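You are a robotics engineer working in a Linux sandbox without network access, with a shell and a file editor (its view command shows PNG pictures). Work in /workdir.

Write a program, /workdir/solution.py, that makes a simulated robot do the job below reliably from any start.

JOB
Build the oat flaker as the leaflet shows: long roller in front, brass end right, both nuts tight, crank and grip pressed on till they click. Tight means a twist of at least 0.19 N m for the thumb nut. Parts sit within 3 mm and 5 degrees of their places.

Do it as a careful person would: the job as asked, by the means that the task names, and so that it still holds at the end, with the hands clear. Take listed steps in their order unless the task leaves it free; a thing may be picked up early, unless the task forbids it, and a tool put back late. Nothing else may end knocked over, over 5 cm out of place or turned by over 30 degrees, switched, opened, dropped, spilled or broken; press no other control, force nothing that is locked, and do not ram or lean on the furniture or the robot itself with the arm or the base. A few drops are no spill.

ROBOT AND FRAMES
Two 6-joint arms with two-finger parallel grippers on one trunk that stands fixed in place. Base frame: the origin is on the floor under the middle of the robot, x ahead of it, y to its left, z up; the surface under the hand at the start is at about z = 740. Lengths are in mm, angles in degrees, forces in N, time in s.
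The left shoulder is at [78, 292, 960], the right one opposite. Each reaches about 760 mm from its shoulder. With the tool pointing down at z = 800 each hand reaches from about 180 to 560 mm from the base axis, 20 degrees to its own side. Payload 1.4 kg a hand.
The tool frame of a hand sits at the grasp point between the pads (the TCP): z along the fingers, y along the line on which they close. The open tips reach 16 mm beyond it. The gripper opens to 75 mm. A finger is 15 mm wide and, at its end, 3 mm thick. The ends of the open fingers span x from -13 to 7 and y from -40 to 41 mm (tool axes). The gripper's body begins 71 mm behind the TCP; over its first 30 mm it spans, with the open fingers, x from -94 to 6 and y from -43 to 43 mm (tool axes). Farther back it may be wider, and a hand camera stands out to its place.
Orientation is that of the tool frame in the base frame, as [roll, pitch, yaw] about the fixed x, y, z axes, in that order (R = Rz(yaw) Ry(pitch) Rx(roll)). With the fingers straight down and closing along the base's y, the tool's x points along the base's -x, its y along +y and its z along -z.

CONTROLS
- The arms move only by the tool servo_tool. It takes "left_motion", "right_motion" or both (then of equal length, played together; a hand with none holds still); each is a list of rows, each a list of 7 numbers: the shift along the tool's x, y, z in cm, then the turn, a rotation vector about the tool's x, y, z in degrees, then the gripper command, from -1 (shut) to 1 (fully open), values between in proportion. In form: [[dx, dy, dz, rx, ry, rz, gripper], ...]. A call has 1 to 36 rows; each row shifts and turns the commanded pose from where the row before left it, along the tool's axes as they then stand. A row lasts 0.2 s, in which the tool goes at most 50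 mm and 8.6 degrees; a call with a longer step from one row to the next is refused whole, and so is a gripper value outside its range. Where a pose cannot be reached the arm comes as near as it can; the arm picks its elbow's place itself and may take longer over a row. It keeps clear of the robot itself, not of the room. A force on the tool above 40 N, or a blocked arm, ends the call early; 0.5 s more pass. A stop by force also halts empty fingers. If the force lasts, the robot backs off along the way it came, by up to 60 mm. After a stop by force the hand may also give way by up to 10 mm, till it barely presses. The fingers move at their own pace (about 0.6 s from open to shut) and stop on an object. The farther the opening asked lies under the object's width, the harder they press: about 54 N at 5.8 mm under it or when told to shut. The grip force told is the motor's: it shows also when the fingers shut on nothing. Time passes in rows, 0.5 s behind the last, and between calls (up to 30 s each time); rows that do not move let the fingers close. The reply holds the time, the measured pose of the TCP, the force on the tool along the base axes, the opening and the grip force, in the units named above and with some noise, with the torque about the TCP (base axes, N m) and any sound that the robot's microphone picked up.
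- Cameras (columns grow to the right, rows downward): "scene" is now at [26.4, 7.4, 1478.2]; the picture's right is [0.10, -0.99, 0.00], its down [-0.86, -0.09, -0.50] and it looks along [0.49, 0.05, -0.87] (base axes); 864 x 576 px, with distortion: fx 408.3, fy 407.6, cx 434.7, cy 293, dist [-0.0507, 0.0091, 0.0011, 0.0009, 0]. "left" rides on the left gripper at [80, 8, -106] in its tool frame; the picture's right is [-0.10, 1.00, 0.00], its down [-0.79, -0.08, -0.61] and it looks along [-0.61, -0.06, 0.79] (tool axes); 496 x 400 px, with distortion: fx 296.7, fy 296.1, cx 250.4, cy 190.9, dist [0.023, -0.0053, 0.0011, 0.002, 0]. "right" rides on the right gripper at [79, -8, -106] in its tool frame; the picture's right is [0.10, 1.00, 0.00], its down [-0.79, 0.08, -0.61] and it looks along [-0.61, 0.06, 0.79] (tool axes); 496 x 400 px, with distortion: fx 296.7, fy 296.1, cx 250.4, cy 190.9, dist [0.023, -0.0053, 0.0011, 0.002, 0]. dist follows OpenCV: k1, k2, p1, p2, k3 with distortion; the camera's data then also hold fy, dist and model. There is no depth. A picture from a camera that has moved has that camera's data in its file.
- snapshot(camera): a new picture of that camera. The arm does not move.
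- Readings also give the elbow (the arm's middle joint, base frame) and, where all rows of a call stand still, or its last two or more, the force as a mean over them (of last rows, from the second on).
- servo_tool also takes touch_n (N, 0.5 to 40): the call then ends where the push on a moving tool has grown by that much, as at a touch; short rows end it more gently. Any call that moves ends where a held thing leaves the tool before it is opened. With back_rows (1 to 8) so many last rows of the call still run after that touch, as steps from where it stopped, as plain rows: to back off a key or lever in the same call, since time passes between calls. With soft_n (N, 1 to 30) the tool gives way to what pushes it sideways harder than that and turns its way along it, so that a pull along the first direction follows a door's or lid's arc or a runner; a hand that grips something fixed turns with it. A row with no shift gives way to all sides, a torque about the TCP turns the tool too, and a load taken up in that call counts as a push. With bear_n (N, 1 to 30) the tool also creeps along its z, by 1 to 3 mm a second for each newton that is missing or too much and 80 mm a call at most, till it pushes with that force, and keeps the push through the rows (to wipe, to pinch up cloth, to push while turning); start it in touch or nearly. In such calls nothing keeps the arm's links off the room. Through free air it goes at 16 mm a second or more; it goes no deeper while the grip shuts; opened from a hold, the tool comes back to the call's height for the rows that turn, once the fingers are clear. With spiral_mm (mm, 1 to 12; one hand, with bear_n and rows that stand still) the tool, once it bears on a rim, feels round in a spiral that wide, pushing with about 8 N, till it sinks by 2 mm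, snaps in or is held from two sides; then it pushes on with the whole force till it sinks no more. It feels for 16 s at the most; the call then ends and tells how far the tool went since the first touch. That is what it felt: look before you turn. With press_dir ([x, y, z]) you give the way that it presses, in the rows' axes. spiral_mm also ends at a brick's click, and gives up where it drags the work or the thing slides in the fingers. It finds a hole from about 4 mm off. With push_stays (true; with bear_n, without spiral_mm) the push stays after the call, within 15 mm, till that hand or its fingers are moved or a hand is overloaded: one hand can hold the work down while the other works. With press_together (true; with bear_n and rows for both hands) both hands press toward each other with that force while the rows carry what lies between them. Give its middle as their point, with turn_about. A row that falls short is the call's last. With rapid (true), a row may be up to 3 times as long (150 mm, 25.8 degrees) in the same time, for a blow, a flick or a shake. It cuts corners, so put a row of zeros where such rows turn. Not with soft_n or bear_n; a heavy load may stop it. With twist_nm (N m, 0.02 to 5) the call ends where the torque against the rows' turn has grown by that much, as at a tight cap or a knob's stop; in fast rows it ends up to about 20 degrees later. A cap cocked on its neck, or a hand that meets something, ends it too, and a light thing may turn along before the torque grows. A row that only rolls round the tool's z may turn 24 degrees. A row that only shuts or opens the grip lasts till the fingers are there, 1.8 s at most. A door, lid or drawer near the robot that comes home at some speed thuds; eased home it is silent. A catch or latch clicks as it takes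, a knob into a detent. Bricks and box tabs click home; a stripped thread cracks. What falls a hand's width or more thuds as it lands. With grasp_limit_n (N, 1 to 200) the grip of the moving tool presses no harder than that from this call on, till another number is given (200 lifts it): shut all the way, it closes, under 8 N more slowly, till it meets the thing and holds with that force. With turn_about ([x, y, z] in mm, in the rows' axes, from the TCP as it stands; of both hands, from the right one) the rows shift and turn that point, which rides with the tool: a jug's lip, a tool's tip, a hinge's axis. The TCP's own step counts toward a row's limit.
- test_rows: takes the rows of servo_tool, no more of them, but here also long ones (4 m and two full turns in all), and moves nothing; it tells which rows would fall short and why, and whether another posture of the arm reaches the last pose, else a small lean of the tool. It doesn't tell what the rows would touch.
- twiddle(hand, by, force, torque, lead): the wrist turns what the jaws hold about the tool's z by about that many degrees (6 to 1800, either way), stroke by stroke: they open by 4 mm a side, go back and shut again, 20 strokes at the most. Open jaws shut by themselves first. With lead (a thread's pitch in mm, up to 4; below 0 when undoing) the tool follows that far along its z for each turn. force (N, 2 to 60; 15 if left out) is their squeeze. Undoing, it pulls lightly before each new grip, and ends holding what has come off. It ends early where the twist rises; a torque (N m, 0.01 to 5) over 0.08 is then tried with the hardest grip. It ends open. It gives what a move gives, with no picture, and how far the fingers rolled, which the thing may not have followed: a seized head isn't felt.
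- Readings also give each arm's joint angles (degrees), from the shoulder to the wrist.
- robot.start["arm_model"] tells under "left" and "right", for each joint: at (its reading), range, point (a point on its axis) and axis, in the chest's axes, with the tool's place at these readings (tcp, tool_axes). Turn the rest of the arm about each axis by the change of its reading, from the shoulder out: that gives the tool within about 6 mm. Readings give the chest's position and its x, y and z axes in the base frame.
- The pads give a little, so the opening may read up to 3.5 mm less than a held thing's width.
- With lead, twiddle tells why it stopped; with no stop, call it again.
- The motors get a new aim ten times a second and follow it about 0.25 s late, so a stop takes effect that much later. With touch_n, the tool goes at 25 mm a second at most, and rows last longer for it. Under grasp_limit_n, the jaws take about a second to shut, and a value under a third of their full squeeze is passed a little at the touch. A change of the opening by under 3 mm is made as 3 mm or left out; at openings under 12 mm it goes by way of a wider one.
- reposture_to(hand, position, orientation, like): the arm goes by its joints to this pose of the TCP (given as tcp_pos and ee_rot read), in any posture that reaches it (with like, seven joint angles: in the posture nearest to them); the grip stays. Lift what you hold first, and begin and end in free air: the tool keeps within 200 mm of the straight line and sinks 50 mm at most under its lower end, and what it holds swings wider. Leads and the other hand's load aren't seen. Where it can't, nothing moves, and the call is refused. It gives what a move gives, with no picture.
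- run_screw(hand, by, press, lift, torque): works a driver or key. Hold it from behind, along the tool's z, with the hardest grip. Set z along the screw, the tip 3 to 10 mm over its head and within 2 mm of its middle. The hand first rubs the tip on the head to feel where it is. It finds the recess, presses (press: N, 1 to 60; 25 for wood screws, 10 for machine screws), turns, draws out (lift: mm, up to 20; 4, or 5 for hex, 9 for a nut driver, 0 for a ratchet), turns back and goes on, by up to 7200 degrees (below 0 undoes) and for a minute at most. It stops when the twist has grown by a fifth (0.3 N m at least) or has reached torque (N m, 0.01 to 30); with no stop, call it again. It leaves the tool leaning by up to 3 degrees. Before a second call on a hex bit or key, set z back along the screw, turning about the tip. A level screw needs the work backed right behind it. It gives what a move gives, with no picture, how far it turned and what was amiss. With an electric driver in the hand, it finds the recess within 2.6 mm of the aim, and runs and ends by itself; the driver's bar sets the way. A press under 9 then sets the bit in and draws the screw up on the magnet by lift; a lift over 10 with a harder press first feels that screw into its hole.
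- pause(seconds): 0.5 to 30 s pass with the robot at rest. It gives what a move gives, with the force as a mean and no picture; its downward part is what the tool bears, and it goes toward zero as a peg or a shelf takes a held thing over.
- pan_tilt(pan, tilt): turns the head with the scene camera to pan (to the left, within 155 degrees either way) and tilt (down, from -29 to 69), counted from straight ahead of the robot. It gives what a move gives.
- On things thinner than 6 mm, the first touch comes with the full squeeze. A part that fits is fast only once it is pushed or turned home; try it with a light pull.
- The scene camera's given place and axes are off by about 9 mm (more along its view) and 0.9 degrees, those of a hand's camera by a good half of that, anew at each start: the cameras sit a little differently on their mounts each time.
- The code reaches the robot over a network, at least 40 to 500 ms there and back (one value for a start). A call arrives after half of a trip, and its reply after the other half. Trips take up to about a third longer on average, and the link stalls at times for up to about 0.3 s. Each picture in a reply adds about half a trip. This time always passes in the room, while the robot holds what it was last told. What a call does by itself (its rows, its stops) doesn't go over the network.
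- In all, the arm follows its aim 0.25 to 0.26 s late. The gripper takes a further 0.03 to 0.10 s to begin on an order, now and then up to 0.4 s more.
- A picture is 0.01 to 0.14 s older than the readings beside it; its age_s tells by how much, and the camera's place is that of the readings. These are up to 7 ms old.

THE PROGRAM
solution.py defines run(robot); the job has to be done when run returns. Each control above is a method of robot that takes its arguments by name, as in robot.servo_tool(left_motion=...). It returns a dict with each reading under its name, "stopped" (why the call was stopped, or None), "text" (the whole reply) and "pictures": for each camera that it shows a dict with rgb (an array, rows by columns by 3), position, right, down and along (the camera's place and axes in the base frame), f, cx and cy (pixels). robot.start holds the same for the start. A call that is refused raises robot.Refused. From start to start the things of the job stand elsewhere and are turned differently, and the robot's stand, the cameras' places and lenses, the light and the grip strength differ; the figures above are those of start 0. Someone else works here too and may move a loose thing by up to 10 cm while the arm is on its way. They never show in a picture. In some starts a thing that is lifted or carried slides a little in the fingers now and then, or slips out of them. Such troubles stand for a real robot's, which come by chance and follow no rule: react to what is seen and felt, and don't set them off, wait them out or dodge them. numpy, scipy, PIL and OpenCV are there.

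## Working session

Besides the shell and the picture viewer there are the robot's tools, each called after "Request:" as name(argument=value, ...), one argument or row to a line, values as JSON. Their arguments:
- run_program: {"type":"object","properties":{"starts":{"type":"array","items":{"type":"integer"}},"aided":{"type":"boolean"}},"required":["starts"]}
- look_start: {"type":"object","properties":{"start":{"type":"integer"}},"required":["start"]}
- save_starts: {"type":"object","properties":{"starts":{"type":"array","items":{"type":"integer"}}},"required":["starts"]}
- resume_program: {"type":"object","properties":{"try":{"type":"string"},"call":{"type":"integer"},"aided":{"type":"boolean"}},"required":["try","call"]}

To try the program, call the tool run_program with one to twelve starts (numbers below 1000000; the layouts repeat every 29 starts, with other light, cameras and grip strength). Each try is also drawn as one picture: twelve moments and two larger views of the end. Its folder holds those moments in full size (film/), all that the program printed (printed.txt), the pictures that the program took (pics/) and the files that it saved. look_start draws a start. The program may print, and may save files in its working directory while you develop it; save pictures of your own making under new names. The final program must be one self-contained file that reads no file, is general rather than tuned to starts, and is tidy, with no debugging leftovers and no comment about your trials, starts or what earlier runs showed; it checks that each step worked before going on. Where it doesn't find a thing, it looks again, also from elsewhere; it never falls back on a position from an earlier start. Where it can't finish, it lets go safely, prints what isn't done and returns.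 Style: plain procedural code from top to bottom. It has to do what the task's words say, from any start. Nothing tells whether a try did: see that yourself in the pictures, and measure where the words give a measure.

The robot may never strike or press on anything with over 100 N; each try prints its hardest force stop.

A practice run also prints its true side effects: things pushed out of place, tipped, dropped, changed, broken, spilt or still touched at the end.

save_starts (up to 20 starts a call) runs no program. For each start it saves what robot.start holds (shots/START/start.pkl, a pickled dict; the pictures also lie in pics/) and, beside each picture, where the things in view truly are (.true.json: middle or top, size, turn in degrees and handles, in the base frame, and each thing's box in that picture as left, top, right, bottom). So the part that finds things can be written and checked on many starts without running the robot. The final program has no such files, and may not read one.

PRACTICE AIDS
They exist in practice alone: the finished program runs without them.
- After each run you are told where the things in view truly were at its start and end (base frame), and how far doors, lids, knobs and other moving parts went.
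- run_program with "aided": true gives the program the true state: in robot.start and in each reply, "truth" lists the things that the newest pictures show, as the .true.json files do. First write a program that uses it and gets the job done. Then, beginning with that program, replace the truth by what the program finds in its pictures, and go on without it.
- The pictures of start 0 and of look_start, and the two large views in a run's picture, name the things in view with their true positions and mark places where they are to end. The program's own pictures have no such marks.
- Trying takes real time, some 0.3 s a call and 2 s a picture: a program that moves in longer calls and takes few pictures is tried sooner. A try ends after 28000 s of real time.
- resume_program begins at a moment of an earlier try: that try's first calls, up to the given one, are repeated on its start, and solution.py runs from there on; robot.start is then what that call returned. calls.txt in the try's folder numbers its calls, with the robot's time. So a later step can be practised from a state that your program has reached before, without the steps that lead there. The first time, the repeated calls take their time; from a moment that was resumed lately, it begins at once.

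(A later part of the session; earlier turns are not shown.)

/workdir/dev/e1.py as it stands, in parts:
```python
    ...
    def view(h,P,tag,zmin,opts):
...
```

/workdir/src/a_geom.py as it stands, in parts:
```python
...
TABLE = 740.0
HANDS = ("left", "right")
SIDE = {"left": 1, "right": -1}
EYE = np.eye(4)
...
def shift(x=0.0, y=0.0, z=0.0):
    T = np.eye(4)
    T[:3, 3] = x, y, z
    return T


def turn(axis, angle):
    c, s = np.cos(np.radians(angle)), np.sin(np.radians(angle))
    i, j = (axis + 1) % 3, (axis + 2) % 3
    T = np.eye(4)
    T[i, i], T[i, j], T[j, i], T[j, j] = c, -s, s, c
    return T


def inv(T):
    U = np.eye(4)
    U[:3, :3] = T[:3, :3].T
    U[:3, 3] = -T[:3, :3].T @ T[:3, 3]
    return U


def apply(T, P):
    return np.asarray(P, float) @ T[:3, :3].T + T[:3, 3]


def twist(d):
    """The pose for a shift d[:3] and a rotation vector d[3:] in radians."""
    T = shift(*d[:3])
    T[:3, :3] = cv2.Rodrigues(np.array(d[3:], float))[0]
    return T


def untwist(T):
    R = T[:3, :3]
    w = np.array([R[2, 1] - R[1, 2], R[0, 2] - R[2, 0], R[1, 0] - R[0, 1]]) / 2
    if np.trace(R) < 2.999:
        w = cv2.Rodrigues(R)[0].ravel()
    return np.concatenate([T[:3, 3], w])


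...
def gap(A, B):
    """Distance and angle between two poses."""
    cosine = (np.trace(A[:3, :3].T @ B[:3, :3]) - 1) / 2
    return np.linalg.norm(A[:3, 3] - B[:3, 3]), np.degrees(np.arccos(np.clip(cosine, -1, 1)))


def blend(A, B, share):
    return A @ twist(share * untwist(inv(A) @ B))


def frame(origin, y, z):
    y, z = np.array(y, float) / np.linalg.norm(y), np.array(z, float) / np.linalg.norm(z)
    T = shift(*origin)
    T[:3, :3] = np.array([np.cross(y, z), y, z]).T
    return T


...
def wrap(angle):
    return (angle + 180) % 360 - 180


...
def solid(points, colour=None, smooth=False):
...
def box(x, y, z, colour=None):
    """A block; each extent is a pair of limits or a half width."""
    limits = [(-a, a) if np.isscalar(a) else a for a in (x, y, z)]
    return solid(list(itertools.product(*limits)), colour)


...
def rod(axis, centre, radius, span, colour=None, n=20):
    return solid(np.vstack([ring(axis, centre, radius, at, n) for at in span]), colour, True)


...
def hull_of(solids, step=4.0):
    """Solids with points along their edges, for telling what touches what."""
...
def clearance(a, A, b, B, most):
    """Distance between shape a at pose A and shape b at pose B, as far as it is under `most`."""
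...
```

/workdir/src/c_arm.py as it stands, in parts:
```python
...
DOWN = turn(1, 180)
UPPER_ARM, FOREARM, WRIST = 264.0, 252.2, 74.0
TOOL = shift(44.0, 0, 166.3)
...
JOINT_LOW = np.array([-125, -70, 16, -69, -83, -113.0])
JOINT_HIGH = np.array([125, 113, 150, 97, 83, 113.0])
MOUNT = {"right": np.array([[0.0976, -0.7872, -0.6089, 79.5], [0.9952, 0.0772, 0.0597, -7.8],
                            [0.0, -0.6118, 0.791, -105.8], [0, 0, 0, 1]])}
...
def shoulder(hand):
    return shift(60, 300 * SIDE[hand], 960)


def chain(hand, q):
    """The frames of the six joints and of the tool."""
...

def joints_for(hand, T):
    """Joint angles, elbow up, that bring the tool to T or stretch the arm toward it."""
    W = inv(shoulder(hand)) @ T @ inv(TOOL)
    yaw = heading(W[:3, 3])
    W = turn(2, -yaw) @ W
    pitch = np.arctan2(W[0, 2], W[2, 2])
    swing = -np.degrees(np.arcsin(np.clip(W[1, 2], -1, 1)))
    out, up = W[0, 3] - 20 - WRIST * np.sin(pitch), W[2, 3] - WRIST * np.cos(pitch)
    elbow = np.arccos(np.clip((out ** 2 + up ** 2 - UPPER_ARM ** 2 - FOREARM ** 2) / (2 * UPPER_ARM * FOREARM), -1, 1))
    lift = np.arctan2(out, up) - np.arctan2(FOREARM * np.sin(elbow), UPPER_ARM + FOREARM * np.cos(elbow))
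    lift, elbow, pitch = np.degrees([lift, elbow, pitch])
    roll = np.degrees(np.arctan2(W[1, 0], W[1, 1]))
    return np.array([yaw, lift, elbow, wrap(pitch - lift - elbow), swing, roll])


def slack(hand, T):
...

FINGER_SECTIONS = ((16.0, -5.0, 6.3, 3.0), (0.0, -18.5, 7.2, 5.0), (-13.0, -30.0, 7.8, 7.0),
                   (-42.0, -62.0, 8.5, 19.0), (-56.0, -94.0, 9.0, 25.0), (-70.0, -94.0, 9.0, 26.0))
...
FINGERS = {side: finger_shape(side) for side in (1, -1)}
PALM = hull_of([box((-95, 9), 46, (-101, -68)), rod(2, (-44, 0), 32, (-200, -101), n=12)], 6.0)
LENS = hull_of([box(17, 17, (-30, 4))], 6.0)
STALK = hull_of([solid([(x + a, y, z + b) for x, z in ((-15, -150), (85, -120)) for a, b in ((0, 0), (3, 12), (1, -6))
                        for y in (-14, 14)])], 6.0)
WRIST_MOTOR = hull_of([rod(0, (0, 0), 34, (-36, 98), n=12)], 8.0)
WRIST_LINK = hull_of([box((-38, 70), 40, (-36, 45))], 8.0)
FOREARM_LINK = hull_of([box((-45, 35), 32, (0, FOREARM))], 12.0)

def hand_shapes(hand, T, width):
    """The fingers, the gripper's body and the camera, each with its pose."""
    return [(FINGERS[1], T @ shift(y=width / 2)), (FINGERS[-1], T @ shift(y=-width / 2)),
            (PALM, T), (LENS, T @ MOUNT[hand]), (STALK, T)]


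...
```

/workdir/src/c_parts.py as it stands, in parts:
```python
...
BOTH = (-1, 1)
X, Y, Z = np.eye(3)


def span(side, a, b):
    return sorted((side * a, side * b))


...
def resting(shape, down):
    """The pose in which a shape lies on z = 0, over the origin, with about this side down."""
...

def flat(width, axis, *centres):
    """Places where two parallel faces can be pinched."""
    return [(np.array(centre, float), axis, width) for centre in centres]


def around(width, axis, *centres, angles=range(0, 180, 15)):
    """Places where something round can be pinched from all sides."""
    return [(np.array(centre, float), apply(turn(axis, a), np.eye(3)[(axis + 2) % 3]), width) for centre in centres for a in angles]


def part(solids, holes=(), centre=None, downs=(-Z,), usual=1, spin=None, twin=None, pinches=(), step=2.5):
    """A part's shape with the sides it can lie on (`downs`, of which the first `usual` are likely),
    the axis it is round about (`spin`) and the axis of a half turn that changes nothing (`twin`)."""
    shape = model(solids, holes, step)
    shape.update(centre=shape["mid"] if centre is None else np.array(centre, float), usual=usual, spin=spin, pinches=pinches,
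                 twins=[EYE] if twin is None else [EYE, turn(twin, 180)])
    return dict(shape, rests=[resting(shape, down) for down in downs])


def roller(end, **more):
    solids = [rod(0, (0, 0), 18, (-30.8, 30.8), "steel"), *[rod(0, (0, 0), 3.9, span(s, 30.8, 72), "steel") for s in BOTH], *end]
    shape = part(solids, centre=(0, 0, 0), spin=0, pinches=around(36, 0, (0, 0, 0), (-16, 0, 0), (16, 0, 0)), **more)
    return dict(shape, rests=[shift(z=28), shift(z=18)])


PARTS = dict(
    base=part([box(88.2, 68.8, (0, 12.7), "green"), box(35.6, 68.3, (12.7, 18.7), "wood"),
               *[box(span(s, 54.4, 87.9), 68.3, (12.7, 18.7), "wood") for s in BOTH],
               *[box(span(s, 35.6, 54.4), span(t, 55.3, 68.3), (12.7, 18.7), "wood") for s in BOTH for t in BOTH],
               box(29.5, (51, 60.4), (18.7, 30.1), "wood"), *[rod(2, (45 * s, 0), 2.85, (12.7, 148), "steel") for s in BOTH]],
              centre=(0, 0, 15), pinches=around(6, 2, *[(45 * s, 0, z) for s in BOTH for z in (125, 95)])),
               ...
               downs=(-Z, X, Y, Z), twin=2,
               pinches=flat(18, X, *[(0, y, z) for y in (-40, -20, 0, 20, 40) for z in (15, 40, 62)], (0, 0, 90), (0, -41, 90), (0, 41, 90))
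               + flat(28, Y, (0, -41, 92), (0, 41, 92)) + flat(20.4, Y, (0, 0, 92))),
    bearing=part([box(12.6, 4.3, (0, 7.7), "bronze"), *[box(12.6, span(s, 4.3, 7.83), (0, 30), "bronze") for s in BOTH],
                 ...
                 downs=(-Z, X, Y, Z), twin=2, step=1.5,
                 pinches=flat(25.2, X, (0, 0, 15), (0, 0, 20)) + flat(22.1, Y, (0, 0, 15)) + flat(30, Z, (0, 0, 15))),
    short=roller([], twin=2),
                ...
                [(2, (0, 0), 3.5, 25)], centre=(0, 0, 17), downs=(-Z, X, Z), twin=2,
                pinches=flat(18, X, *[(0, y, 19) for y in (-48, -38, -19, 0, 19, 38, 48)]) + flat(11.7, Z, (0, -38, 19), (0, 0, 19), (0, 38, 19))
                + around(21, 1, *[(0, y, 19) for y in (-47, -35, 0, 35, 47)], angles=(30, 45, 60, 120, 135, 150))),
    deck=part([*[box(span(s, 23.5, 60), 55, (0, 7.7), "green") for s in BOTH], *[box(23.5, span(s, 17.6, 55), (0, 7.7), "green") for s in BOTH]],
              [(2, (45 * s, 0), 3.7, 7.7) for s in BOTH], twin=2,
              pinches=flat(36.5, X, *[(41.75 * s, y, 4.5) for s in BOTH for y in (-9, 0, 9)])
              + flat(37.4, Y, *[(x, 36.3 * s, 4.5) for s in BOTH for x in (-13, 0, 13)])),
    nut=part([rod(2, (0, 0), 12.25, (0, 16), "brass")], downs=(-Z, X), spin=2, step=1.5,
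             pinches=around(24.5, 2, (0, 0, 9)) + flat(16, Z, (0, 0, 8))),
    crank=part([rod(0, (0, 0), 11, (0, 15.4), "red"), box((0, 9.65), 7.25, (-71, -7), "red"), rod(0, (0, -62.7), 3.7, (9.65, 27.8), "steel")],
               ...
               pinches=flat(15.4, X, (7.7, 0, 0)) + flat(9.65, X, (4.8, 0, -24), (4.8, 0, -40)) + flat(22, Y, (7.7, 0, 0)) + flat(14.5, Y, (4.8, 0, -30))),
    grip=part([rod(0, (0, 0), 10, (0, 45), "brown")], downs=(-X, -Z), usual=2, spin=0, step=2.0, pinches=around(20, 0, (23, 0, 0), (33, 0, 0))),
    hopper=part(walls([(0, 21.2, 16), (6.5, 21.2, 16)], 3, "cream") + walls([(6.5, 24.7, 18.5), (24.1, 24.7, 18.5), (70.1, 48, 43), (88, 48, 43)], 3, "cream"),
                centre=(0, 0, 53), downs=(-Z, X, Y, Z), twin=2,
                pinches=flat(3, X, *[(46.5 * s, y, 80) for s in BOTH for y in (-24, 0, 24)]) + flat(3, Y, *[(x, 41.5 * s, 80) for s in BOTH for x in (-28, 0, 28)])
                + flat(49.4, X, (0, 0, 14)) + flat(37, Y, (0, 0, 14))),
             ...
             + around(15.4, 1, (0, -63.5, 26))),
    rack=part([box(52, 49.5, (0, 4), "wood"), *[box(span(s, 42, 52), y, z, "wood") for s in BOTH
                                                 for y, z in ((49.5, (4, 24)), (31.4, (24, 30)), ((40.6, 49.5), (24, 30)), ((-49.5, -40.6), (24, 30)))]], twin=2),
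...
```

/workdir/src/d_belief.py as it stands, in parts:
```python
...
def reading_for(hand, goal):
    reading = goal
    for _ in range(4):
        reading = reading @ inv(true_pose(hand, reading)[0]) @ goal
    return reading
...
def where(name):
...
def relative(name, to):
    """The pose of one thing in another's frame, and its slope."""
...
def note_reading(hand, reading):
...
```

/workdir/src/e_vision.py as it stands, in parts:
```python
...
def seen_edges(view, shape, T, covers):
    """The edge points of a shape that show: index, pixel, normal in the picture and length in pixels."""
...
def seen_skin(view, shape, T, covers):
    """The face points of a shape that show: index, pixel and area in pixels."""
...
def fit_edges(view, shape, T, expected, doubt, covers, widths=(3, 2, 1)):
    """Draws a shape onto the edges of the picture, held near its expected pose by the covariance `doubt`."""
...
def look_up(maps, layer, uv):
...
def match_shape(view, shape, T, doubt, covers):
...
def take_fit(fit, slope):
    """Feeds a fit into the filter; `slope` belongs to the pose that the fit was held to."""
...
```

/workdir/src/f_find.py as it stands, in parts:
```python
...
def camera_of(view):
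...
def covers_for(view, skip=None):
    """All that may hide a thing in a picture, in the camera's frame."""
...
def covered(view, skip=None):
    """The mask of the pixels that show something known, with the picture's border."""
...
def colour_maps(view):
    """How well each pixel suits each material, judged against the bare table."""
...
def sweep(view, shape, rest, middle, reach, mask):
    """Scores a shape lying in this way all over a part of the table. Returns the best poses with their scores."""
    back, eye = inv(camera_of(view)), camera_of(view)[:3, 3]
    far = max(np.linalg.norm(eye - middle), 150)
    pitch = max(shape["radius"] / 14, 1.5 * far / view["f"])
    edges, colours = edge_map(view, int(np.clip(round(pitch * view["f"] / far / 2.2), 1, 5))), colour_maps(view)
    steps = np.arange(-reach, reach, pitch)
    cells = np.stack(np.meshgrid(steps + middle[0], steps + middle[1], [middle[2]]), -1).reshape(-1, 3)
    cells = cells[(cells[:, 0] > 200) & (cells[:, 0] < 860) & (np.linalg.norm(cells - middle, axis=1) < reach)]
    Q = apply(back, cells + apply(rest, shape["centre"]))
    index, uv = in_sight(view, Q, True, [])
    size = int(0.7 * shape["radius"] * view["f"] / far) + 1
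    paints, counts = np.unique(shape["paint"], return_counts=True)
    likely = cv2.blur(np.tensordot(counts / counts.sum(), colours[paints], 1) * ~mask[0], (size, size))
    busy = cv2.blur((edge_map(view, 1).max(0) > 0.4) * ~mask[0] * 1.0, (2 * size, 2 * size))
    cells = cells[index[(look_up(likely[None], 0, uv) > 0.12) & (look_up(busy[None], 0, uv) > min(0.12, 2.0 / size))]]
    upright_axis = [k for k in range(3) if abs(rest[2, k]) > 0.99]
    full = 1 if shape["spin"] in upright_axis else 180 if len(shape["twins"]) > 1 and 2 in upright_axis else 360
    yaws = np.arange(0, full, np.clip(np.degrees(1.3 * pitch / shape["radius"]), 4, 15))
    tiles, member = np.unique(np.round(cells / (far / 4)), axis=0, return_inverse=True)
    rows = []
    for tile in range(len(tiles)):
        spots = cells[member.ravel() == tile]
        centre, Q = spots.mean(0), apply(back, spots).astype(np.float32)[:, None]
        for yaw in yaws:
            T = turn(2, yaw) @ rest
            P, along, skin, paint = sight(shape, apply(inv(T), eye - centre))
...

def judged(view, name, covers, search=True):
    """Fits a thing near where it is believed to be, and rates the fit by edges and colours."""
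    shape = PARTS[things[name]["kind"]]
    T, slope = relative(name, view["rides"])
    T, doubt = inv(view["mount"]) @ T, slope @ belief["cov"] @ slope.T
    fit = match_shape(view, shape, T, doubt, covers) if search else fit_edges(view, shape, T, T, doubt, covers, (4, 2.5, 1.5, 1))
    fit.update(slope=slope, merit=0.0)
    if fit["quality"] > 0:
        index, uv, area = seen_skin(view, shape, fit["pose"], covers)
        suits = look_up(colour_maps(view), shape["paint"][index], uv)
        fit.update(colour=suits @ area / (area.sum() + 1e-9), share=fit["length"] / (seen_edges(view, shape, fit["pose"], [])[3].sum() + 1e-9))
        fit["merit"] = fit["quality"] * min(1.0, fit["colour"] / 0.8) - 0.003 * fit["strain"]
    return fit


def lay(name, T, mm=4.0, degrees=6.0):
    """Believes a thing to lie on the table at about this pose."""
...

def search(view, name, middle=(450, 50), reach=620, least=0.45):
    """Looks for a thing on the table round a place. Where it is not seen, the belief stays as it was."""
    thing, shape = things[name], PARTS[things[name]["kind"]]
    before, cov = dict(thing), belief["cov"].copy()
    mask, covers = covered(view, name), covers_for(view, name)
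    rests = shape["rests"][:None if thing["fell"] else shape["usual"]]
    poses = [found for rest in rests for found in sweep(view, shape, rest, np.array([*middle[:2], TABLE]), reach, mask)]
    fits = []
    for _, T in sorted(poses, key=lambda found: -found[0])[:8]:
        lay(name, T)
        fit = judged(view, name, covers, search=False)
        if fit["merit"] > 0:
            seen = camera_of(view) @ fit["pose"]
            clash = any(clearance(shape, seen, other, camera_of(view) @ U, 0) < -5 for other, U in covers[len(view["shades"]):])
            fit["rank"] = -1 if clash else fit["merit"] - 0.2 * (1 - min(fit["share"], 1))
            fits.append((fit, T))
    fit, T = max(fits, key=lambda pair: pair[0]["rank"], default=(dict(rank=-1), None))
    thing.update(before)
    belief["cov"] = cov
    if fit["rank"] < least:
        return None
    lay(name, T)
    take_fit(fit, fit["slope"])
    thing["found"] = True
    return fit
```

```bash
cd /workdir && df -h . | tail -1 && python - <<'E'
s=open('src/c_parts.py').read()
a=s.index('    rack=part('); 
s=s[:a]+'''    rack=part([box(58.3, 50.2, (0, 5.8), "wood"), *[box(span(s, 45.4, 55.3), y, z, "wood") for s in BOTH for y, z in (
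        (50.2, (5.8, 24)), (31.2, (24, 30.6)), ((39.6, 50.2), (24, 30.6)), ((-50.2, -39.6), (24, 30.6)))]], twin=2),
    leaflet=part([solid([(x, y + d, z) for x in (-218, 218) for y, z in ((0, 0), (154, 268)) for d in (0, 3)], "paper")], step=8.0))
PARTS["leaflet"].update(rests=[shift(y=-77)], yaws=(-130, -50))
'''
s=s.replace('rod(0, (0, 0), 10, (0, 45), "brown")]','rod(0, (0, 0), 10.6, (0, 47), "brown")]').replace('around(20, 0, (23, 0, 0), (33, 0, 0))','flat(21.2, Y, (24, 0, 0), (34, 0, 0))')
s=s.replace('around(36, 0, (0, 0, 0), (-16, 0, 0), (16, 0, 0))','flat(36, Y, (0, 0, 0), (-16, 0, 0), (16, 0, 0))')
s=s.replace('around(24.5, 2, (0, 0, 9)) + flat(16, Z, (0, 0, 8))','flat(24.5, Y, (0, 0, 9)) + flat(16, Z, (0, 0, 8), fault=ROUGH)')
s=s.replace('''def flat(width, axis, *centres):
    """Places where two parallel faces can be pinched."""
    return [(np.array(centre, float), axis, width) for centre in centres]


def around(width, axis, *centres, angles=range(0, 180, 15)):
    """Places where something round can be pinched from all sides."""
    return [(np.array(centre, float), apply(turn(axis, a), np.eye(3)[(axis + 2) % 3]), width) for centre in centres for a in angles]
''','''def flat(width, axis, *centres, fault=0.0):
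    """Places where a part can be pinched along an axis. From a fault of ROUGH on, that is only good for moving it."""
    return [(np.array(centre, float), axis, width, fault) for centre in centres]


def around(width, axis, *centres, angles=range(0, 180, 15), fault=0.0):
    """Places where something round can be pinched from all sides."""
    return [pinch for a in angles for pinch in flat(width, apply(turn(axis, a), np.eye(3)[(axis + 2) % 3]), *centres, fault=fault)]
''')
s=s.replace('X, Y, Z = np.eye(3)\n','X, Y, Z = np.eye(3)\nROUGH = 2.0\n')
s=s.replace('''+ flat(28, Y, (0, -41, 92), (0, 41, 92)) + flat(20.4, Y, (0, 0, 92))),''','''+ flat(28, Y, (0, 41, 92), fault=ROUGH) + flat(20.4, Y, (0, 0, 92), fault=ROUGH)),''')
s=s.replace('for y in (-40, -20, 0, 20, 40) for z in (15, 40, 62)], (0, 0, 90), (0, -41, 90), (0, 41, 90))','for y in (0, 20, 40) for z in (15, 40, 62)], (0, 0, 90), (0, 41, 90))')
s=s.replace('flat(22.1, Y, (0, 0, 15)) + flat(30, Z, (0, 0, 15))','flat(22.1, Y, (0, 0, 15), fault=ROUGH) + flat(30, Z, (0, 0, 15), fault=ROUGH)')
s=s.replace('for y in (-48, -38, -19, 0, 19, 38, 48)]) + flat(11.7, Z, (0, -38, 19), (0, 0, 19), (0, 38, 19))','for y in (0, 19, 38, 48)]) + flat(11.7, Z, (0, 0, 19), (0, 38, 19), fault=ROUGH)')
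s=s.replace('for y in (-47, -35, 0, 35, 47)], angles=(30, 45, 60, 120, 135, 150))','for y in (0, 35, 47)], angles=(30, 45, 60, 120, 135, 150), fault=2 * ROUGH)')
s=s.replace('''flat(36.5, X, *[(41.75 * s, y, 4.5) for s in BOTH for y in (-9, 0, 9)])
              + flat(37.4, Y, *[(x, 36.3 * s, 4.5) for s in BOTH for x in (-13, 0, 13)])),''','''flat(36.5, X, *[(41.75, y, 4.5) for y in (-9, 0, 9)]) + flat(37.4, Y, *[(x, 36.3, 4.5) for x in (-13, 0, 13)])),''')
s=s.replace('''flat(3, X, *[(46.5 * s, y, 80) for s in BOTH for y in (-24, 0, 24)]) + flat(3, Y, *[(x, 41.5 * s, 80) for s in BOTH for x in (-28, 0, 28)])''','''flat(3, X, *[(46.5, y, 80) for y in (-24, 0, 24)]) + flat(3, Y, *[(x, 41.5, 80) for x in (-28, 0, 28)])''')
s=s.replace('''    return dict(shape, rests=[resting(shape, down) for down in downs])''','''    spins = [EYE] if spin is None else [turn(spin, a) for a in range(0, 360, 15)]
    return dict(shape, rests=[resting(shape, down) for down in downs], alike=np.array([A @ B for A in shape["twins"] for B in spins]))''')
s=s.replace('''shape = part(solids, centre=(0, 0, 0), spin=0,''','''shape = part(solids, centre=(0, 0, 0), spin=0, usual=1,''').replace(' usual=1, pinches=flat(36',' pinches=flat(36')
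open('src/c_parts.py','w').write(s)

s=open('src/c_arm.py').read()
a=s.index('def joints_for'); b=s.index('FINGER_SECTIONS')
s=s[:a]+'''def joints_for(hand, T):
    """Joint angles, elbow up, that bring the tool to T or stretch the arm toward it. T may be an array of poses."""
    x, y, z = (T[..., k, 3] - T[..., k, :3] @ TOOL[:3, 3] - shoulder(hand)[k, 3] for k in range(3))
    yaw = np.arctan2(y, x)
    c, s = np.cos(yaw), np.sin(yaw)
    across = [c * T[..., 1, k] - s * T[..., 0, k] for k in range(3)]
    pitch = np.arctan2(c * T[..., 0, 2] + s * T[..., 1, 2], T[..., 2, 2])
    out, up = np.hypot(x, y) - 20 - WRIST * np.sin(pitch), z - WRIST * np.cos(pitch)
    elbow = np.arccos(np.clip((out ** 2 + up ** 2 - UPPER_ARM ** 2 - FOREARM ** 2) / (2 * UPPER_ARM * FOREARM), -1, 1))
    lift = np.arctan2(out, up) - np.arctan2(FOREARM * np.sin(elbow), UPPER_ARM + FOREARM * np.cos(elbow))
    swing, roll = -np.arcsin(np.clip(across[2], -1, 1)), np.arctan2(across[0], across[1])
    return wrap(np.degrees(np.stack([yaw, lift, elbow, pitch - lift - elbow, swing, roll], -1)))


'''+s[b:]
a=s.index('def hand_shapes')
s=s[:a]+'''def finger_shapes(T, width):
    return [(FINGERS[side], T @ shift(y=side * width / 2), 0.0) for side in FINGERS]


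def robot_shapes(hand, T, width):
    """The solid parts of a hand and its arm, each with its pose and the berth it is given."""
    frames = chain(hand, joints_for(hand, T))
    return finger_shapes(T, width) + [
        (PALM, T, 4.0), (LENS, T @ MOUNT[hand], 5.0), (STALK, T, 5.0), (WRIST_LINK, frames[3] @ turn(2, 180), 10.0),
        (WRIST_MOTOR, frames[3] @ shift(z=WRIST) @ turn(2, 180), 10.0), (FOREARM_LINK, frames[2], 10.0)]
'''
open('src/c_arm.py','w').write(s)

s=open('src/f_find.py').read()
s=s.replace('''    yaws = np.arange(0, full, np.clip(''','''    yaws = np.arange(*shape.get("yaws", (0, full)), np.clip(''')
s=s.replace('pitch = max(shape["radius"] / 14, 1.5 * far / view["f"])','pitch = max(min(shape["radius"] / 14, 9.0), 1.5 * far / view["f"])')
s=s.replace('shape["radius"]), 4, 15))','shape["radius"]), 3, 15))')
a=s.index('def judged'); b=s.index('def lay')
s=s[:a]+'''def judged(view, name, covers, start=None):
    """Fits a thing near where it is believed to be, and rates the fit by edges and colours."""
    shape = PARTS[things[name]["kind"]]
    T, slope = relative(name, view["rides"])
    T, doubt = inv(view["mount"]) @ T, slope @ belief["cov"] @ slope.T
    if start is None:
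        fit = match_shape(view, shape, T, doubt, covers)
    else:
        fit = fit_edges(view, shape, inv(camera_of(view)) @ start, T, doubt, covers, (4, 2.5, 1.5, 1))
    fit.update(slope=slope, merit=0.0)
    if fit["quality"] > 0:
        index, uv, area = seen_skin(view, shape, fit["pose"], covers)
        suits = look_up(colour_maps(view), shape["paint"][index], uv)
        fit["colour"] = (suits @ area + 8) / (area.sum() + 10)
        fit["merit"] = fit["quality"] * min(1.0, 0.15 + fit["colour"] / 0.8) - 0.003 * fit["strain"]
    return fit


def nearest_alike(shape, T, to):
    """Of the poses in which a shape looks as at T, the nearest to another."""
    poses = T @ shape["alike"]
    T = poses[np.einsum("nij,ij->n", poses[:, :3, :3], to[:3, :3]).argmax()]
    if shape["spin"] is None:
        return T
    return T @ turn(shape["spin"], np.degrees(untwist(inv(T) @ to)[3 + shape["spin"]]))


'''+s[b:]
a=s.index('def search')
s=s[:a]+'''def whole_length(view, shape, T):
    """How many pixels of edge a shape would show in a picture without bounds or covers."""
    boundless = dict(view, rgb=np.empty((3000, 3000, 0)), cx=1500, cy=1500)
    return seen_edges(boundless, shape, T, [])[3].sum() + 1e-9


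def search(view, name, middle=(450, 50), reach=620, least=0.47):
    """Looks for a thing on the table round a place. Where it is not seen, the belief stays as it was."""
    thing, shape = things[name], PARTS[things[name]["kind"]]
    before, cov = dict(thing), belief["cov"].copy()
    mask, covers = covered(view, name), covers_for(view, name)
    rests = shape["rests"][:None if thing["fell"] else shape["usual"]]
    poses = [found for rest in rests for found in sweep(view, shape, rest, np.array([*middle[:2], TABLE]), reach, mask)]
    fits = []
    for _, T in sorted(poses, key=lambda found: -found[0])[:10]:
        lay(name, T)
        fit = judged(view, name, covers, T)
        if fit["merit"] > 0:
            clash = any(clearance(shape, fit["pose"], other, U, 0) < -5 for other, U in covers[len(view["shades"]):])
            fit["rank"] = -1 if clash else fit["merit"] - 0.25 * max(0.9 - fit["length"] / whole_length(view, shape, fit["pose"]), 0)
            fits.append((fit, T))
    fit, T = max(fits, key=lambda pair: pair[0]["rank"], default=(dict(rank=-1), None))
    thing.update(before)
    belief["cov"] = cov
    if fit["rank"] < least:
        return None
    if thing["found"] and thing["parent"] is None:
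        same = judged(view, name, covers, nearest_alike(shape, camera_of(view) @ fit["pose"], where(name)))
        if same["quality"] > fit["quality"] - 0.04 and same["strain"] < 22:
            take_fit(same, same["slope"])
            return fit
    lay(name, T)
    take_fit(fit, fit["slope"])
    thing["found"] = True
    return fit


def confirm(view, names, least=0.45):
    """Fits the named things that show well enough, the plainest first. Returns the merit of each."""
    back = inv(camera_of(view))
    sizes = {name: seen_edges(view, PARTS[things[name]["kind"]], back @ where(name), covers_for(view, name))[3].sum()
             for name in names if things[name]["found"]}
    merits = {}
    for name in sorted(sizes, key=sizes.get, reverse=True):
        if sizes[name] > 70:
            fit = judged(view, name, covers_for(view, name))
            merits[name] = fit["merit"]
            if fit["merit"] > least:
                take_fit(fit, fit["slope"])
    return merits
'''
open('src/f_find.py','w').write(s)
E
cat > src/g_move.py <<'E'


# ------------------------------------------------------------------ moving

class Mishap(Exception):
    """A step did not go as meant and has to be tried again."""


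PLATFORM = hull_of([box((-100, 185), 520, (700, 858))], 15.0)
PARKED = {hand: shift(220, 520 * SIDE[hand], 1010) @ turn(2, 40 * SIDE[hand]) @ DOWN for hand in HANDS}
OTHER = dict(left="right", right="left")
LOW_POINTS = {hand: np.vstack([PALM["points"][:8] + (0, 0, 4), apply(MOUNT[hand], LENS["points"]) + (5, 0, 0)]) for hand in HANDS}
dice = np.random.default_rng(0)


def reading_in(reply, hand):
    roll, pitch, yaw = reply[hand + "_ee_rot"]
    return shift(*reply[hand + "_tcp_pos"]) @ turn(2, yaw) @ turn(1, pitch) @ turn(0, roll)


def note_reply(reply):
    for hand, arm in arms.items():
        note_reading(hand, reading_in(reply, hand))
        arm.update(width=reply[hand + "_grip_width"], force=np.array(reply[hand + "_ft_force"]))


def slack(hand, T):
    """How many degrees the tightest joint has to spare with the tool truly at T; below zero T is out of reach."""
    error, foot = arms[hand]["error"], shoulder(hand)
    q = joints_for(hand, foot @ inv(twist(error[15:21])) @ inv(foot) @ T) - np.degrees(error[:6])
    return np.minimum(q - JOINT_LOW, JOINT_HIGH - q).min(-1)


def bounded(items):
    """Shapes with their poses, berths and bounding boxes."""
    points = [apply(T, shape["points"]) for shape, T, _ in items]
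    return dict(items=items, low=np.array([P.min(0) for P in points]), high=np.array([P.max(0) for P in points]))


def load_of(hand, T):
    name = arms[hand]["holds"]
    return [(PARTS[things[name]["kind"]], T @ things[name]["local"], 0.0)] if name else []


def surroundings(hand, skip=(), idle=None):
    """All that a hand must keep clear of; `idle` is where the other hand will be."""
    other = OTHER[hand]
    T = where(other) if idle is None else idle
    items = [(PARTS[thing["kind"]], where(name), 12.0 if thing["kind"] == "leaflet" else 0.0) for name, thing in things.items()
             if thing["kind"] and thing["found"] and name not in skip and thing["parent"] != hand]
    return bounded(items + [(PLATFORM, EYE, 0.0)] + [(shape, U, berth + 12) for shape, U, berth in robot_shapes(other, T, 75)])


def room(shapes, world, most, floor=TABLE):
    """The least distance from the shapes to the world and the table, as far as it is under `most`."""
    for shape, T, berth in shapes:
        P = apply(T, shape["points"])
        low, high = P.min(0), P.max(0)
        most = min(most, low[2] - floor - berth)
        for k in np.flatnonzero(((world["low"] < high + most + berth + 22) & (world["high"] > low - most - berth - 22)).all(1)):
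            other, U, more = world["items"][k]
            if (world["low"][k] < high + most + berth + more).all() and (world["high"][k] > low - most - berth - more).all():
                most = min(most, clearance(other, U, shape, T, most + berth + more) - berth - more)
        if most < -1:
            break
    return most


def play(robot, paths, **options):
    """Sends each hand through its list of aims, one a row, with the opening that is set for it."""
    count = max(len(path) for path in paths.values())
    for first in range(0, count, 36):
        rows = {}
        for hand, path in paths.items():
            arm, rows[hand + "_motion"] = arms[hand], []
            for k in range(first, min(first + 36, count)):
                aim = path[min(k, len(path) - 1)]
                step = untwist(inv(arm["aim"]) @ aim)
                rows[hand + "_motion"].append([*map(float, step[:3] / 10), *map(float, np.degrees(step[3:])), float(arm["opening"] / 37.5 - 1)])
                arm["aim"] = arm["aim"] @ twist(step)
        reply = robot.servo_tool(**rows, **options)
        note_reply(reply)
        lost = [hand for hand, arm in arms.items() if arm["holds"] and arm["width"] < 0.3 * arm["span"] - 0.5]
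        if lost or reply["stopped"] or "out of reach" in reply["text"]:
            for hand in paths:
                arms[hand]["aim"] = arms[hand]["reading"]
            for hand in lost:
                note_drop(hand)
            raise Mishap(reply["stopped"] or ("a part slipped out" if lost else "a pose was out of reach"))
    return reply


def note_drop(hand):
    name, arms[hand]["holds"] = arms[hand]["holds"], None
    lay(name, where(name))
    things[name].update(found=False, fell=True)


def line(A, B, step, degrees=7.0):
    """Poses along the straight way from A to B, with shorter steps toward the end."""
    distance, angle = gap(A, B)
    n = int(max(distance / step, angle / degrees) * 1.3) + 1
    return [blend(A, B, 1 - (1 - (k + 1) / n) ** 1.3) for k in range(n)]


def aim_for(hand, goal):
    """The aim that brings the tool to its goal if the arm trails as it does now."""
    arm = arms[hand]
    return reading_for(hand, goal) @ inv(arm["reading"]) @ arm["aim"]


def glide(robot, hand, goal, step=15.0):
    play(robot, {hand: line(arms[hand]["aim"], aim_for(hand, goal), step)})


def settle(robot, hand, goal, mm=1.0, degrees=0.6, tries=4):
    for _ in range(tries):
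        distance, angle = gap(where(hand), goal)
        if distance < mm and angle < degrees:
            return
        glide(robot, hand, goal)


def set_opening(robot, hand, opening):
    arms[hand]["opening"] = min(opening, 75.0)
    play(robot, {hand: [arms[hand]["aim"]] * 3})


def route(hand, goal, width):
    """Joint angles to pass through on a free way to the goal."""
    world, start = surroundings(hand), where(hand)

    def shapes(T):
        return load_of(hand, T) + robot_shapes(hand, T, width)

    ends = [(T, room(shapes(T), world, 18.0)) for T in (start, goal)]

    def free(a, b):
        n = int(np.abs(b - a) @ (0.4, 0.4, 0.3, 0.2, 0.2, 0.15) / 1.2) + 1
        for k in sorted(range(1, n + 1), key=lambda k: -(k & -k)):
            T = chain(hand, a + (b - a) * k / n)[-1]
            need = min(18.0, *[least - 1.5 + 0.15 * np.dot(gap(T, end), (1, 1.5)) for end, least in ends])
            if room(shapes(T), world, need) < need:
                return False
        return True

    def raised(q, by, nod):
        return np.clip(q + (0, -by, 0, by * nod, 0, 0), JOINT_LOW, JOINT_HIGH)

    a, b = joints_for(hand, start), joints_for(hand, goal)
    if free(a, b):
        return [a, b]
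    trees = [[[a]], [[b]]]
    lifts = [(by, nod) for by in (10, 20, 32) for nod in (1, 0)]
    for n in range(400):
        own, far = trees[n % 2], trees[1 - n % 2]
        if n < 2 * len(lifts):
            path = own[0]
            q = raised(path[-1], *lifts[n // 2])
        else:
            path = own[dice.integers(len(own))]
            q = raised(path[-1] + dice.normal(size=6) * (12, 8, 14, 16, 16, 25) * dice.uniform(0.2, 1.5), dice.uniform(0, 15), dice.uniform())
        if free(path[-1], q):
            own.append(path + [q])
            for other in sorted(far, key=lambda other: np.abs(other[-1] - q).sum() - 30 * (len(other) > 1))[:2]:
                if free(q, other[-1]):
                    whole = own[-1] + other[::-1]
                    return whole[::-1] if n % 2 else whole
    raise Mishap("no free way for the %s hand" % hand)


def travel(robot, hand, goal, opening=None):
    """Moves a hand round all that is in its way, and sets its opening meanwhile."""
    arm = arms[hand]
    width = arm["span"] if arm["holds"] else max(arm["width"], opening or 0)
    corners = route(hand, goal, width)
    if opening is not None:
        arm["opening"] = min(opening, 75.0)
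    if gap(arm["aim"], arm["reading"])[0] > 5:
        arm["aim"] = arm["reading"]
    corners = [joints_for(hand, arm["aim"])] + [joints_for(hand, reading_for(hand, chain(hand, q)[-1])) for q in corners[1:]]
    path, fastest = [arm["aim"]], 30.0 if arm["holds"] else 45.0
    for a, b in zip(corners, corners[1:]):
        poses = [chain(hand, q)[-1] for q in np.linspace(a, b, 2 + int(np.abs(b - a).max() / 0.6))]
        for T, after in zip(poses[1:], poses[2:]):
            distance, angle = gap(path[-1], after)
            if distance > min(fastest, 10 + 0.6 * min(gap(T, end)[0] for end in (poses[0], poses[-1]))) or angle > 8:
                path.append(T)
        path.append(poses[-1])
    play(robot, {hand: path[1:] + path[-1:]})


def park(robot, hand, opening=None):
    if gap(where(hand), PARKED[hand])[0] > 30:
        travel(robot, hand, PARKED[hand], opening)
E
cat > src/h_plan.py <<'E'


# ------------------------------------------------------------------ choosing how to hold a part

PAD_POINTS = (((-5, 0), 0.0), ((-1.5, 7), 0.2), ((0.5, 13), 0.7), ((4.3, 13.4), 1.1), ((-3.3, 13.4), 1.1))
STANDOFF = 45.0


def grasps_of(shape):
    """All ways to pinch a part: the tool's pose in the part's frame, the width, and how poor a hold it is."""
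    if "grasps" not in shape:
        rows = []
        for centre, axis, width, fault in shape["pinches"]:
            across = np.cross(axis, X if abs(axis[0]) < 0.7 else Y)
            across = -Z if abs(axis[2]) < 0.01 else across
            lever = shape["centre"] - centre
            poor = fault + 0.008 * np.linalg.norm(lever) + 0.012 * abs(np.cross(lever, Z) @ axis)
            for side in BOTH:
                for angle in range(0, 360, 15):
                    for (x, z), shallow in PAD_POINTS:
                        rows.append((frame(centre, side * axis, across) @ turn(1, angle) @ shift(-x, 0, -z), width, poor + shallow, fault))
        shape["grasps"] = dict(zip(("pose", "width", "cost", "fault"), map(np.array, zip(*rows))), fits={})
    return shape["grasps"]


def openings_for(width):
    return [min(75.0, max(width + more, 13.0)) for more in (16, 10, 6)]


def self_fit(shape, g):
    """The openings with which the hand is clear of the part itself in this grasp."""
    grasps = grasps_of(shape)
    if g not in grasps["fits"]:
        world, T = bounded([(shape, EYE, 0.0)]), grasps["pose"][g]
        body = [(PALM, T, 3.0), (LENS, T @ MOUNT["left"], 12.0)]
        good = room(body, world, 1.0, -1e6) >= 1 and room(finger_shapes(T, grasps["width"][g] + 3), world, 0.5, -1e6) >= 0.5
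        grasps["fits"][g] = [width for width in openings_for(grasps["width"][g])
                             if good and room(finger_shapes(T, width), world, 1.2, -1e6) >= 1.2]
    return grasps["fits"][g]


def pose_cost(hand, T, width, ways=()):
    """How awkward tool poses are for a hand, with these shifts of them; infinite if out of reach or in the table."""
    spare = slack(hand, T)
    for way in ways:
        spare = np.minimum(spare, slack(hand, shift(*way) @ T) + 1)
    tips = T[..., 2, 3] + 16 * T[..., 2, 2] + np.minimum(-5 * T[..., 2, 0], 6.3 * T[..., 2, 0]) - np.abs(T[..., 2, 1]) * (width / 2 + 6)
    body = T[..., 2, 3] + (T[..., 2, :3] @ LOW_POINTS[hand].T).min(-1)
    cost = 3.0 / (1 + np.maximum(spare, 0) / 4) + 0.5 * (1 + T[..., 2, 2]) + 0.05 * np.maximum(TABLE + 25 - body, 0)
    return np.where((spare > 0.5) & (tips > TABLE + 0.8) & (body > TABLE + 3) & (T[..., 2, 2] < 0.1), cost, np.inf)


def access(hand, T, openings, world):
    """An opening and a straight way out from the tool pose T, past all things, or None."""
    up = Z - T[2, 1] * T[:3, 1]
    for opening in openings:
        if room(robot_shapes(hand, T, opening), world, 0.7) < 0.7:
            continue
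        for way in (-T[:3, 2], up - T[:3, 2], up):
            way = way * STANDOFF / (np.linalg.norm(way) + 1e-9)
            if slack(hand, shift(*way) @ T) > 0 and all(
                    room(robot_shapes(hand, shift(*way * share) @ T, opening), world, need) >= need
                    for share, need in ((1.0, 5.0), (0.2, 0.7), (0.45, 0.7), (0.7, 1.5))):
                return opening, way
    return None


def stance(name, pose, out=25 * Z, fine=False, axial=False, avoid=()):
    """The costs of all grasps on a part at a pose that it leaves or reaches along `out`, by hand, like pose and grasp."""
    shape = PARTS[things[name]["kind"]]
    grasps = grasps_of(shape)
    T = (pose @ shape["alike"])[:, None] @ grasps["pose"]
    cost = np.array([pose_cost(hand, T, grasps["width"], (out,)) for hand in HANDS])
    if fine:
        cost[:, :, grasps["fault"] >= ROUGH] = np.inf
    if axial:
        cost[:, :, (grasps["pose"][:, 2, 2] > -0.999) | (np.abs(grasps["pose"][:, :2, 3]).max(1) > 2)] = np.inf
    for hand in avoid:
        cost[HANDS.index(hand)] = np.inf
    worlds = [surroundings(hand, (name,), None if arms[OTHER[hand]]["busy"] else PARKED[OTHER[hand]]) for hand in HANDS]
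    return dict(shape=shape, pose=pose, out=out, tools=T, cost=cost, worlds=worlds, known={})


def checked_hold(at, h, g):
    """The cheapest way for a hand to take a grasp without touching anything else, or None."""
    if (h, g) not in at["known"]:
        at["known"][h, g] = None
        shape, hand, openings = at["shape"], HANDS[h], self_fit(at["shape"], g)
        for v in np.argsort(at["cost"][h, :, g])[:8] if openings else ():
            if not np.isfinite(at["cost"][h, v, g]):
                break
            T, width = at["tools"][v, g], grasps_of(shape)["width"][g]
            found = access(hand, T, openings, bounded(at["worlds"][h]["items"] + [(shape, at["pose"], 0.0)]))
            shares = np.linspace(0, 1, 2 + int(np.linalg.norm(at["out"]) / 25))[1:]
            if found and all(room(robot_shapes(hand, shift(*at["out"] * share) @ T, width), at["worlds"][h], 0.7) >= 0.7 for share in shares):
                cost = at["cost"][h, v, g] + 0.06 * (width + 16 - found[0])
                at["known"][h, g] = dict(hand=hand, g=g, v=v, opening=found[0], way=found[1], cost=cost, pose=at["pose"] @ shape["alike"][v])
                break
    return at["known"][h, g]


def ranked(cost, most):
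    order = np.argsort(cost, axis=None)[:most]
    return [np.unravel_index(k, cost.shape) for k in order[np.isfinite(cost.ravel()[order])]]


def common_grasp(start, end):
    """The best grasp that is good both where a part is and where it goes."""
    own = grasps_of(start["shape"])["cost"]
    cost = start["cost"].min(1) + end["cost"].min(1) + own
    best, least = None, np.inf
    for h, g in ranked(cost, 900):
        if cost[h, g] >= least - 0.1:
            break
        holds = checked_hold(end, h, g) and (checked_hold(start, h, g), checked_hold(end, h, g))
        if holds and holds[0] and holds[0]["cost"] + holds[1]["cost"] + own[g] < least:
            best, least = holds, holds[0]["cost"] + holds[1]["cost"] + own[g]
    return best


def varied_holds(at, most=40):
    """Good holds on a part, one for each direction from which a hand can come."""
    grasps, found = grasps_of(at["shape"]), {}
    for h, g in ranked(at["cost"].min(1) + grasps["cost"], 1200):
        key = (h, *np.round(grasps["pose"][g, :3, 1:3].ravel(), 2))
        if key not in found and len(found) < most and checked_hold(at, h, g):
            found[key] = checked_hold(at, h, g)
    return list(found.values())


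def hold_costs(shape, poses, holds):
    """For each pose of a part, the cost of the best of these holds there."""
    grasps, best = grasps_of(shape), np.full(len(poses), np.inf)
    for hold in holds:
        T = poses[:, None] @ (shape["alike"] @ grasps["pose"][hold["g"]])
        cost = pose_cost(hold["hand"], T, grasps["width"][hold["g"]], (25 * Z,)).min(1)
        best = np.minimum(best, cost + hold["cost"] + grasps["cost"][hold["g"]])
    return best


def only(at, holds):
    """A stance limited to the grasps of these holds."""
    cost = np.full_like(at["cost"], np.inf)
    for hold in holds:
        h = HANDS.index(hold["hand"])
        cost[h, :, hold["g"]] = at["cost"][h, :, hold["g"]] + hold["cost"]
    return cost


def spare_poses(name):
    """Poses in which a part could be put down, clear of all else and of the building site."""
    shape = PARTS[things[name]["kind"]]
    site, world = belief["site"], surroundings("left", (name,), PARKED["right"])
    if name == "base":
        return np.array([site @ turn(2, yaw) for yaw in range(0, 360, 15)]), np.zeros(24)
    spots = np.array([(x, y, TABLE) for x in range(280, 580, 25) for y in range(-480, 500, 25)], float)
    spots = spots[(spots[:, :2] @ belief["bench"][:, :2].T + belief["bench"][:, 2]).max(1) < 0]
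    low, high = world["low"][:-9], world["high"][:-9]
    apart = np.linalg.norm(spots[:, None, :2] - np.clip(spots[:, None, :2], low[:, :2], high[:, :2]), axis=2).min(1)
    x, y, _ = apply(inv(site), spots).T
    apart = np.minimum(apart, np.maximum(np.maximum(-125 - x, x - 170), -110 - y))
    apart -= np.linalg.norm(shape["points"][:, :2] - shape["centre"][:2], axis=1).max()
    best = np.argsort(-np.minimum(apart, 50) + 0.03 * np.abs(spots[:, 0] - 400))
    kept = []
    for k in best[apart[best] > -0.4 * shape["radius"]]:
        if len(kept) < 45 and all(np.linalg.norm(spots[k] - spots[j]) > 40 for j in kept):
            kept.append(k)
    rests = shape["rests"][1:] if shape["spin"] == 0 and things[name]["kind"] != "grip" else shape["rests"]
    rows = [(shift(*spots[k]) @ turn(2, yaw) @ rest, 0.03 * max(45 - apart[k], 0) + 0.7 * (r >= shape["usual"]))
            for r, rest in enumerate(rests) for k in kept for yaw in range(0, 360 // len(shape["twins"]), 30)]
    return tuple(map(np.array, zip(*rows)))


def stopover(name, start, finals):
    """A grasp and a spare pose from which the part is nearer to being held in one of the final holds."""
    shape = start["shape"]
    firsts = varied_holds(start)
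    poses, crowding = spare_poses(name)
    putting = hold_costs(shape, poses, firsts) + crowding + 0.002 * np.linalg.norm(poses[:, :3, 3] - start["pose"][:3, 3], axis=1)
    for _ in range(3):
        taking = hold_costs(shape, poses, finals) if finals else np.zeros(len(poses))
        for k, in ranked(putting + taking, 40):
            there = stance(name, poses[k])
            if room([(shape, poses[k], 0.0)], there["worlds"][0], 14.0, -1e6) >= 14:
                holds = common_grasp(start, dict(there, cost=only(there, firsts)))
                if holds and (not finals or varied_holds(dict(there, cost=only(there, finals)), 1)):
                    return holds
        sides = {}
        for k, in ranked(taking + crowding, len(poses)):
            sides.setdefault(tuple(np.round(poses[k, 2, :3], 1)), []).append(k)
        finals = [hold for ks in sides.values() for k in ks[:60:20] for hold in varied_holds(stance(name, poses[k]), 25)]
    return None
E
```

```text
/dev/vda        252G  2.0G   80G   3% /
```

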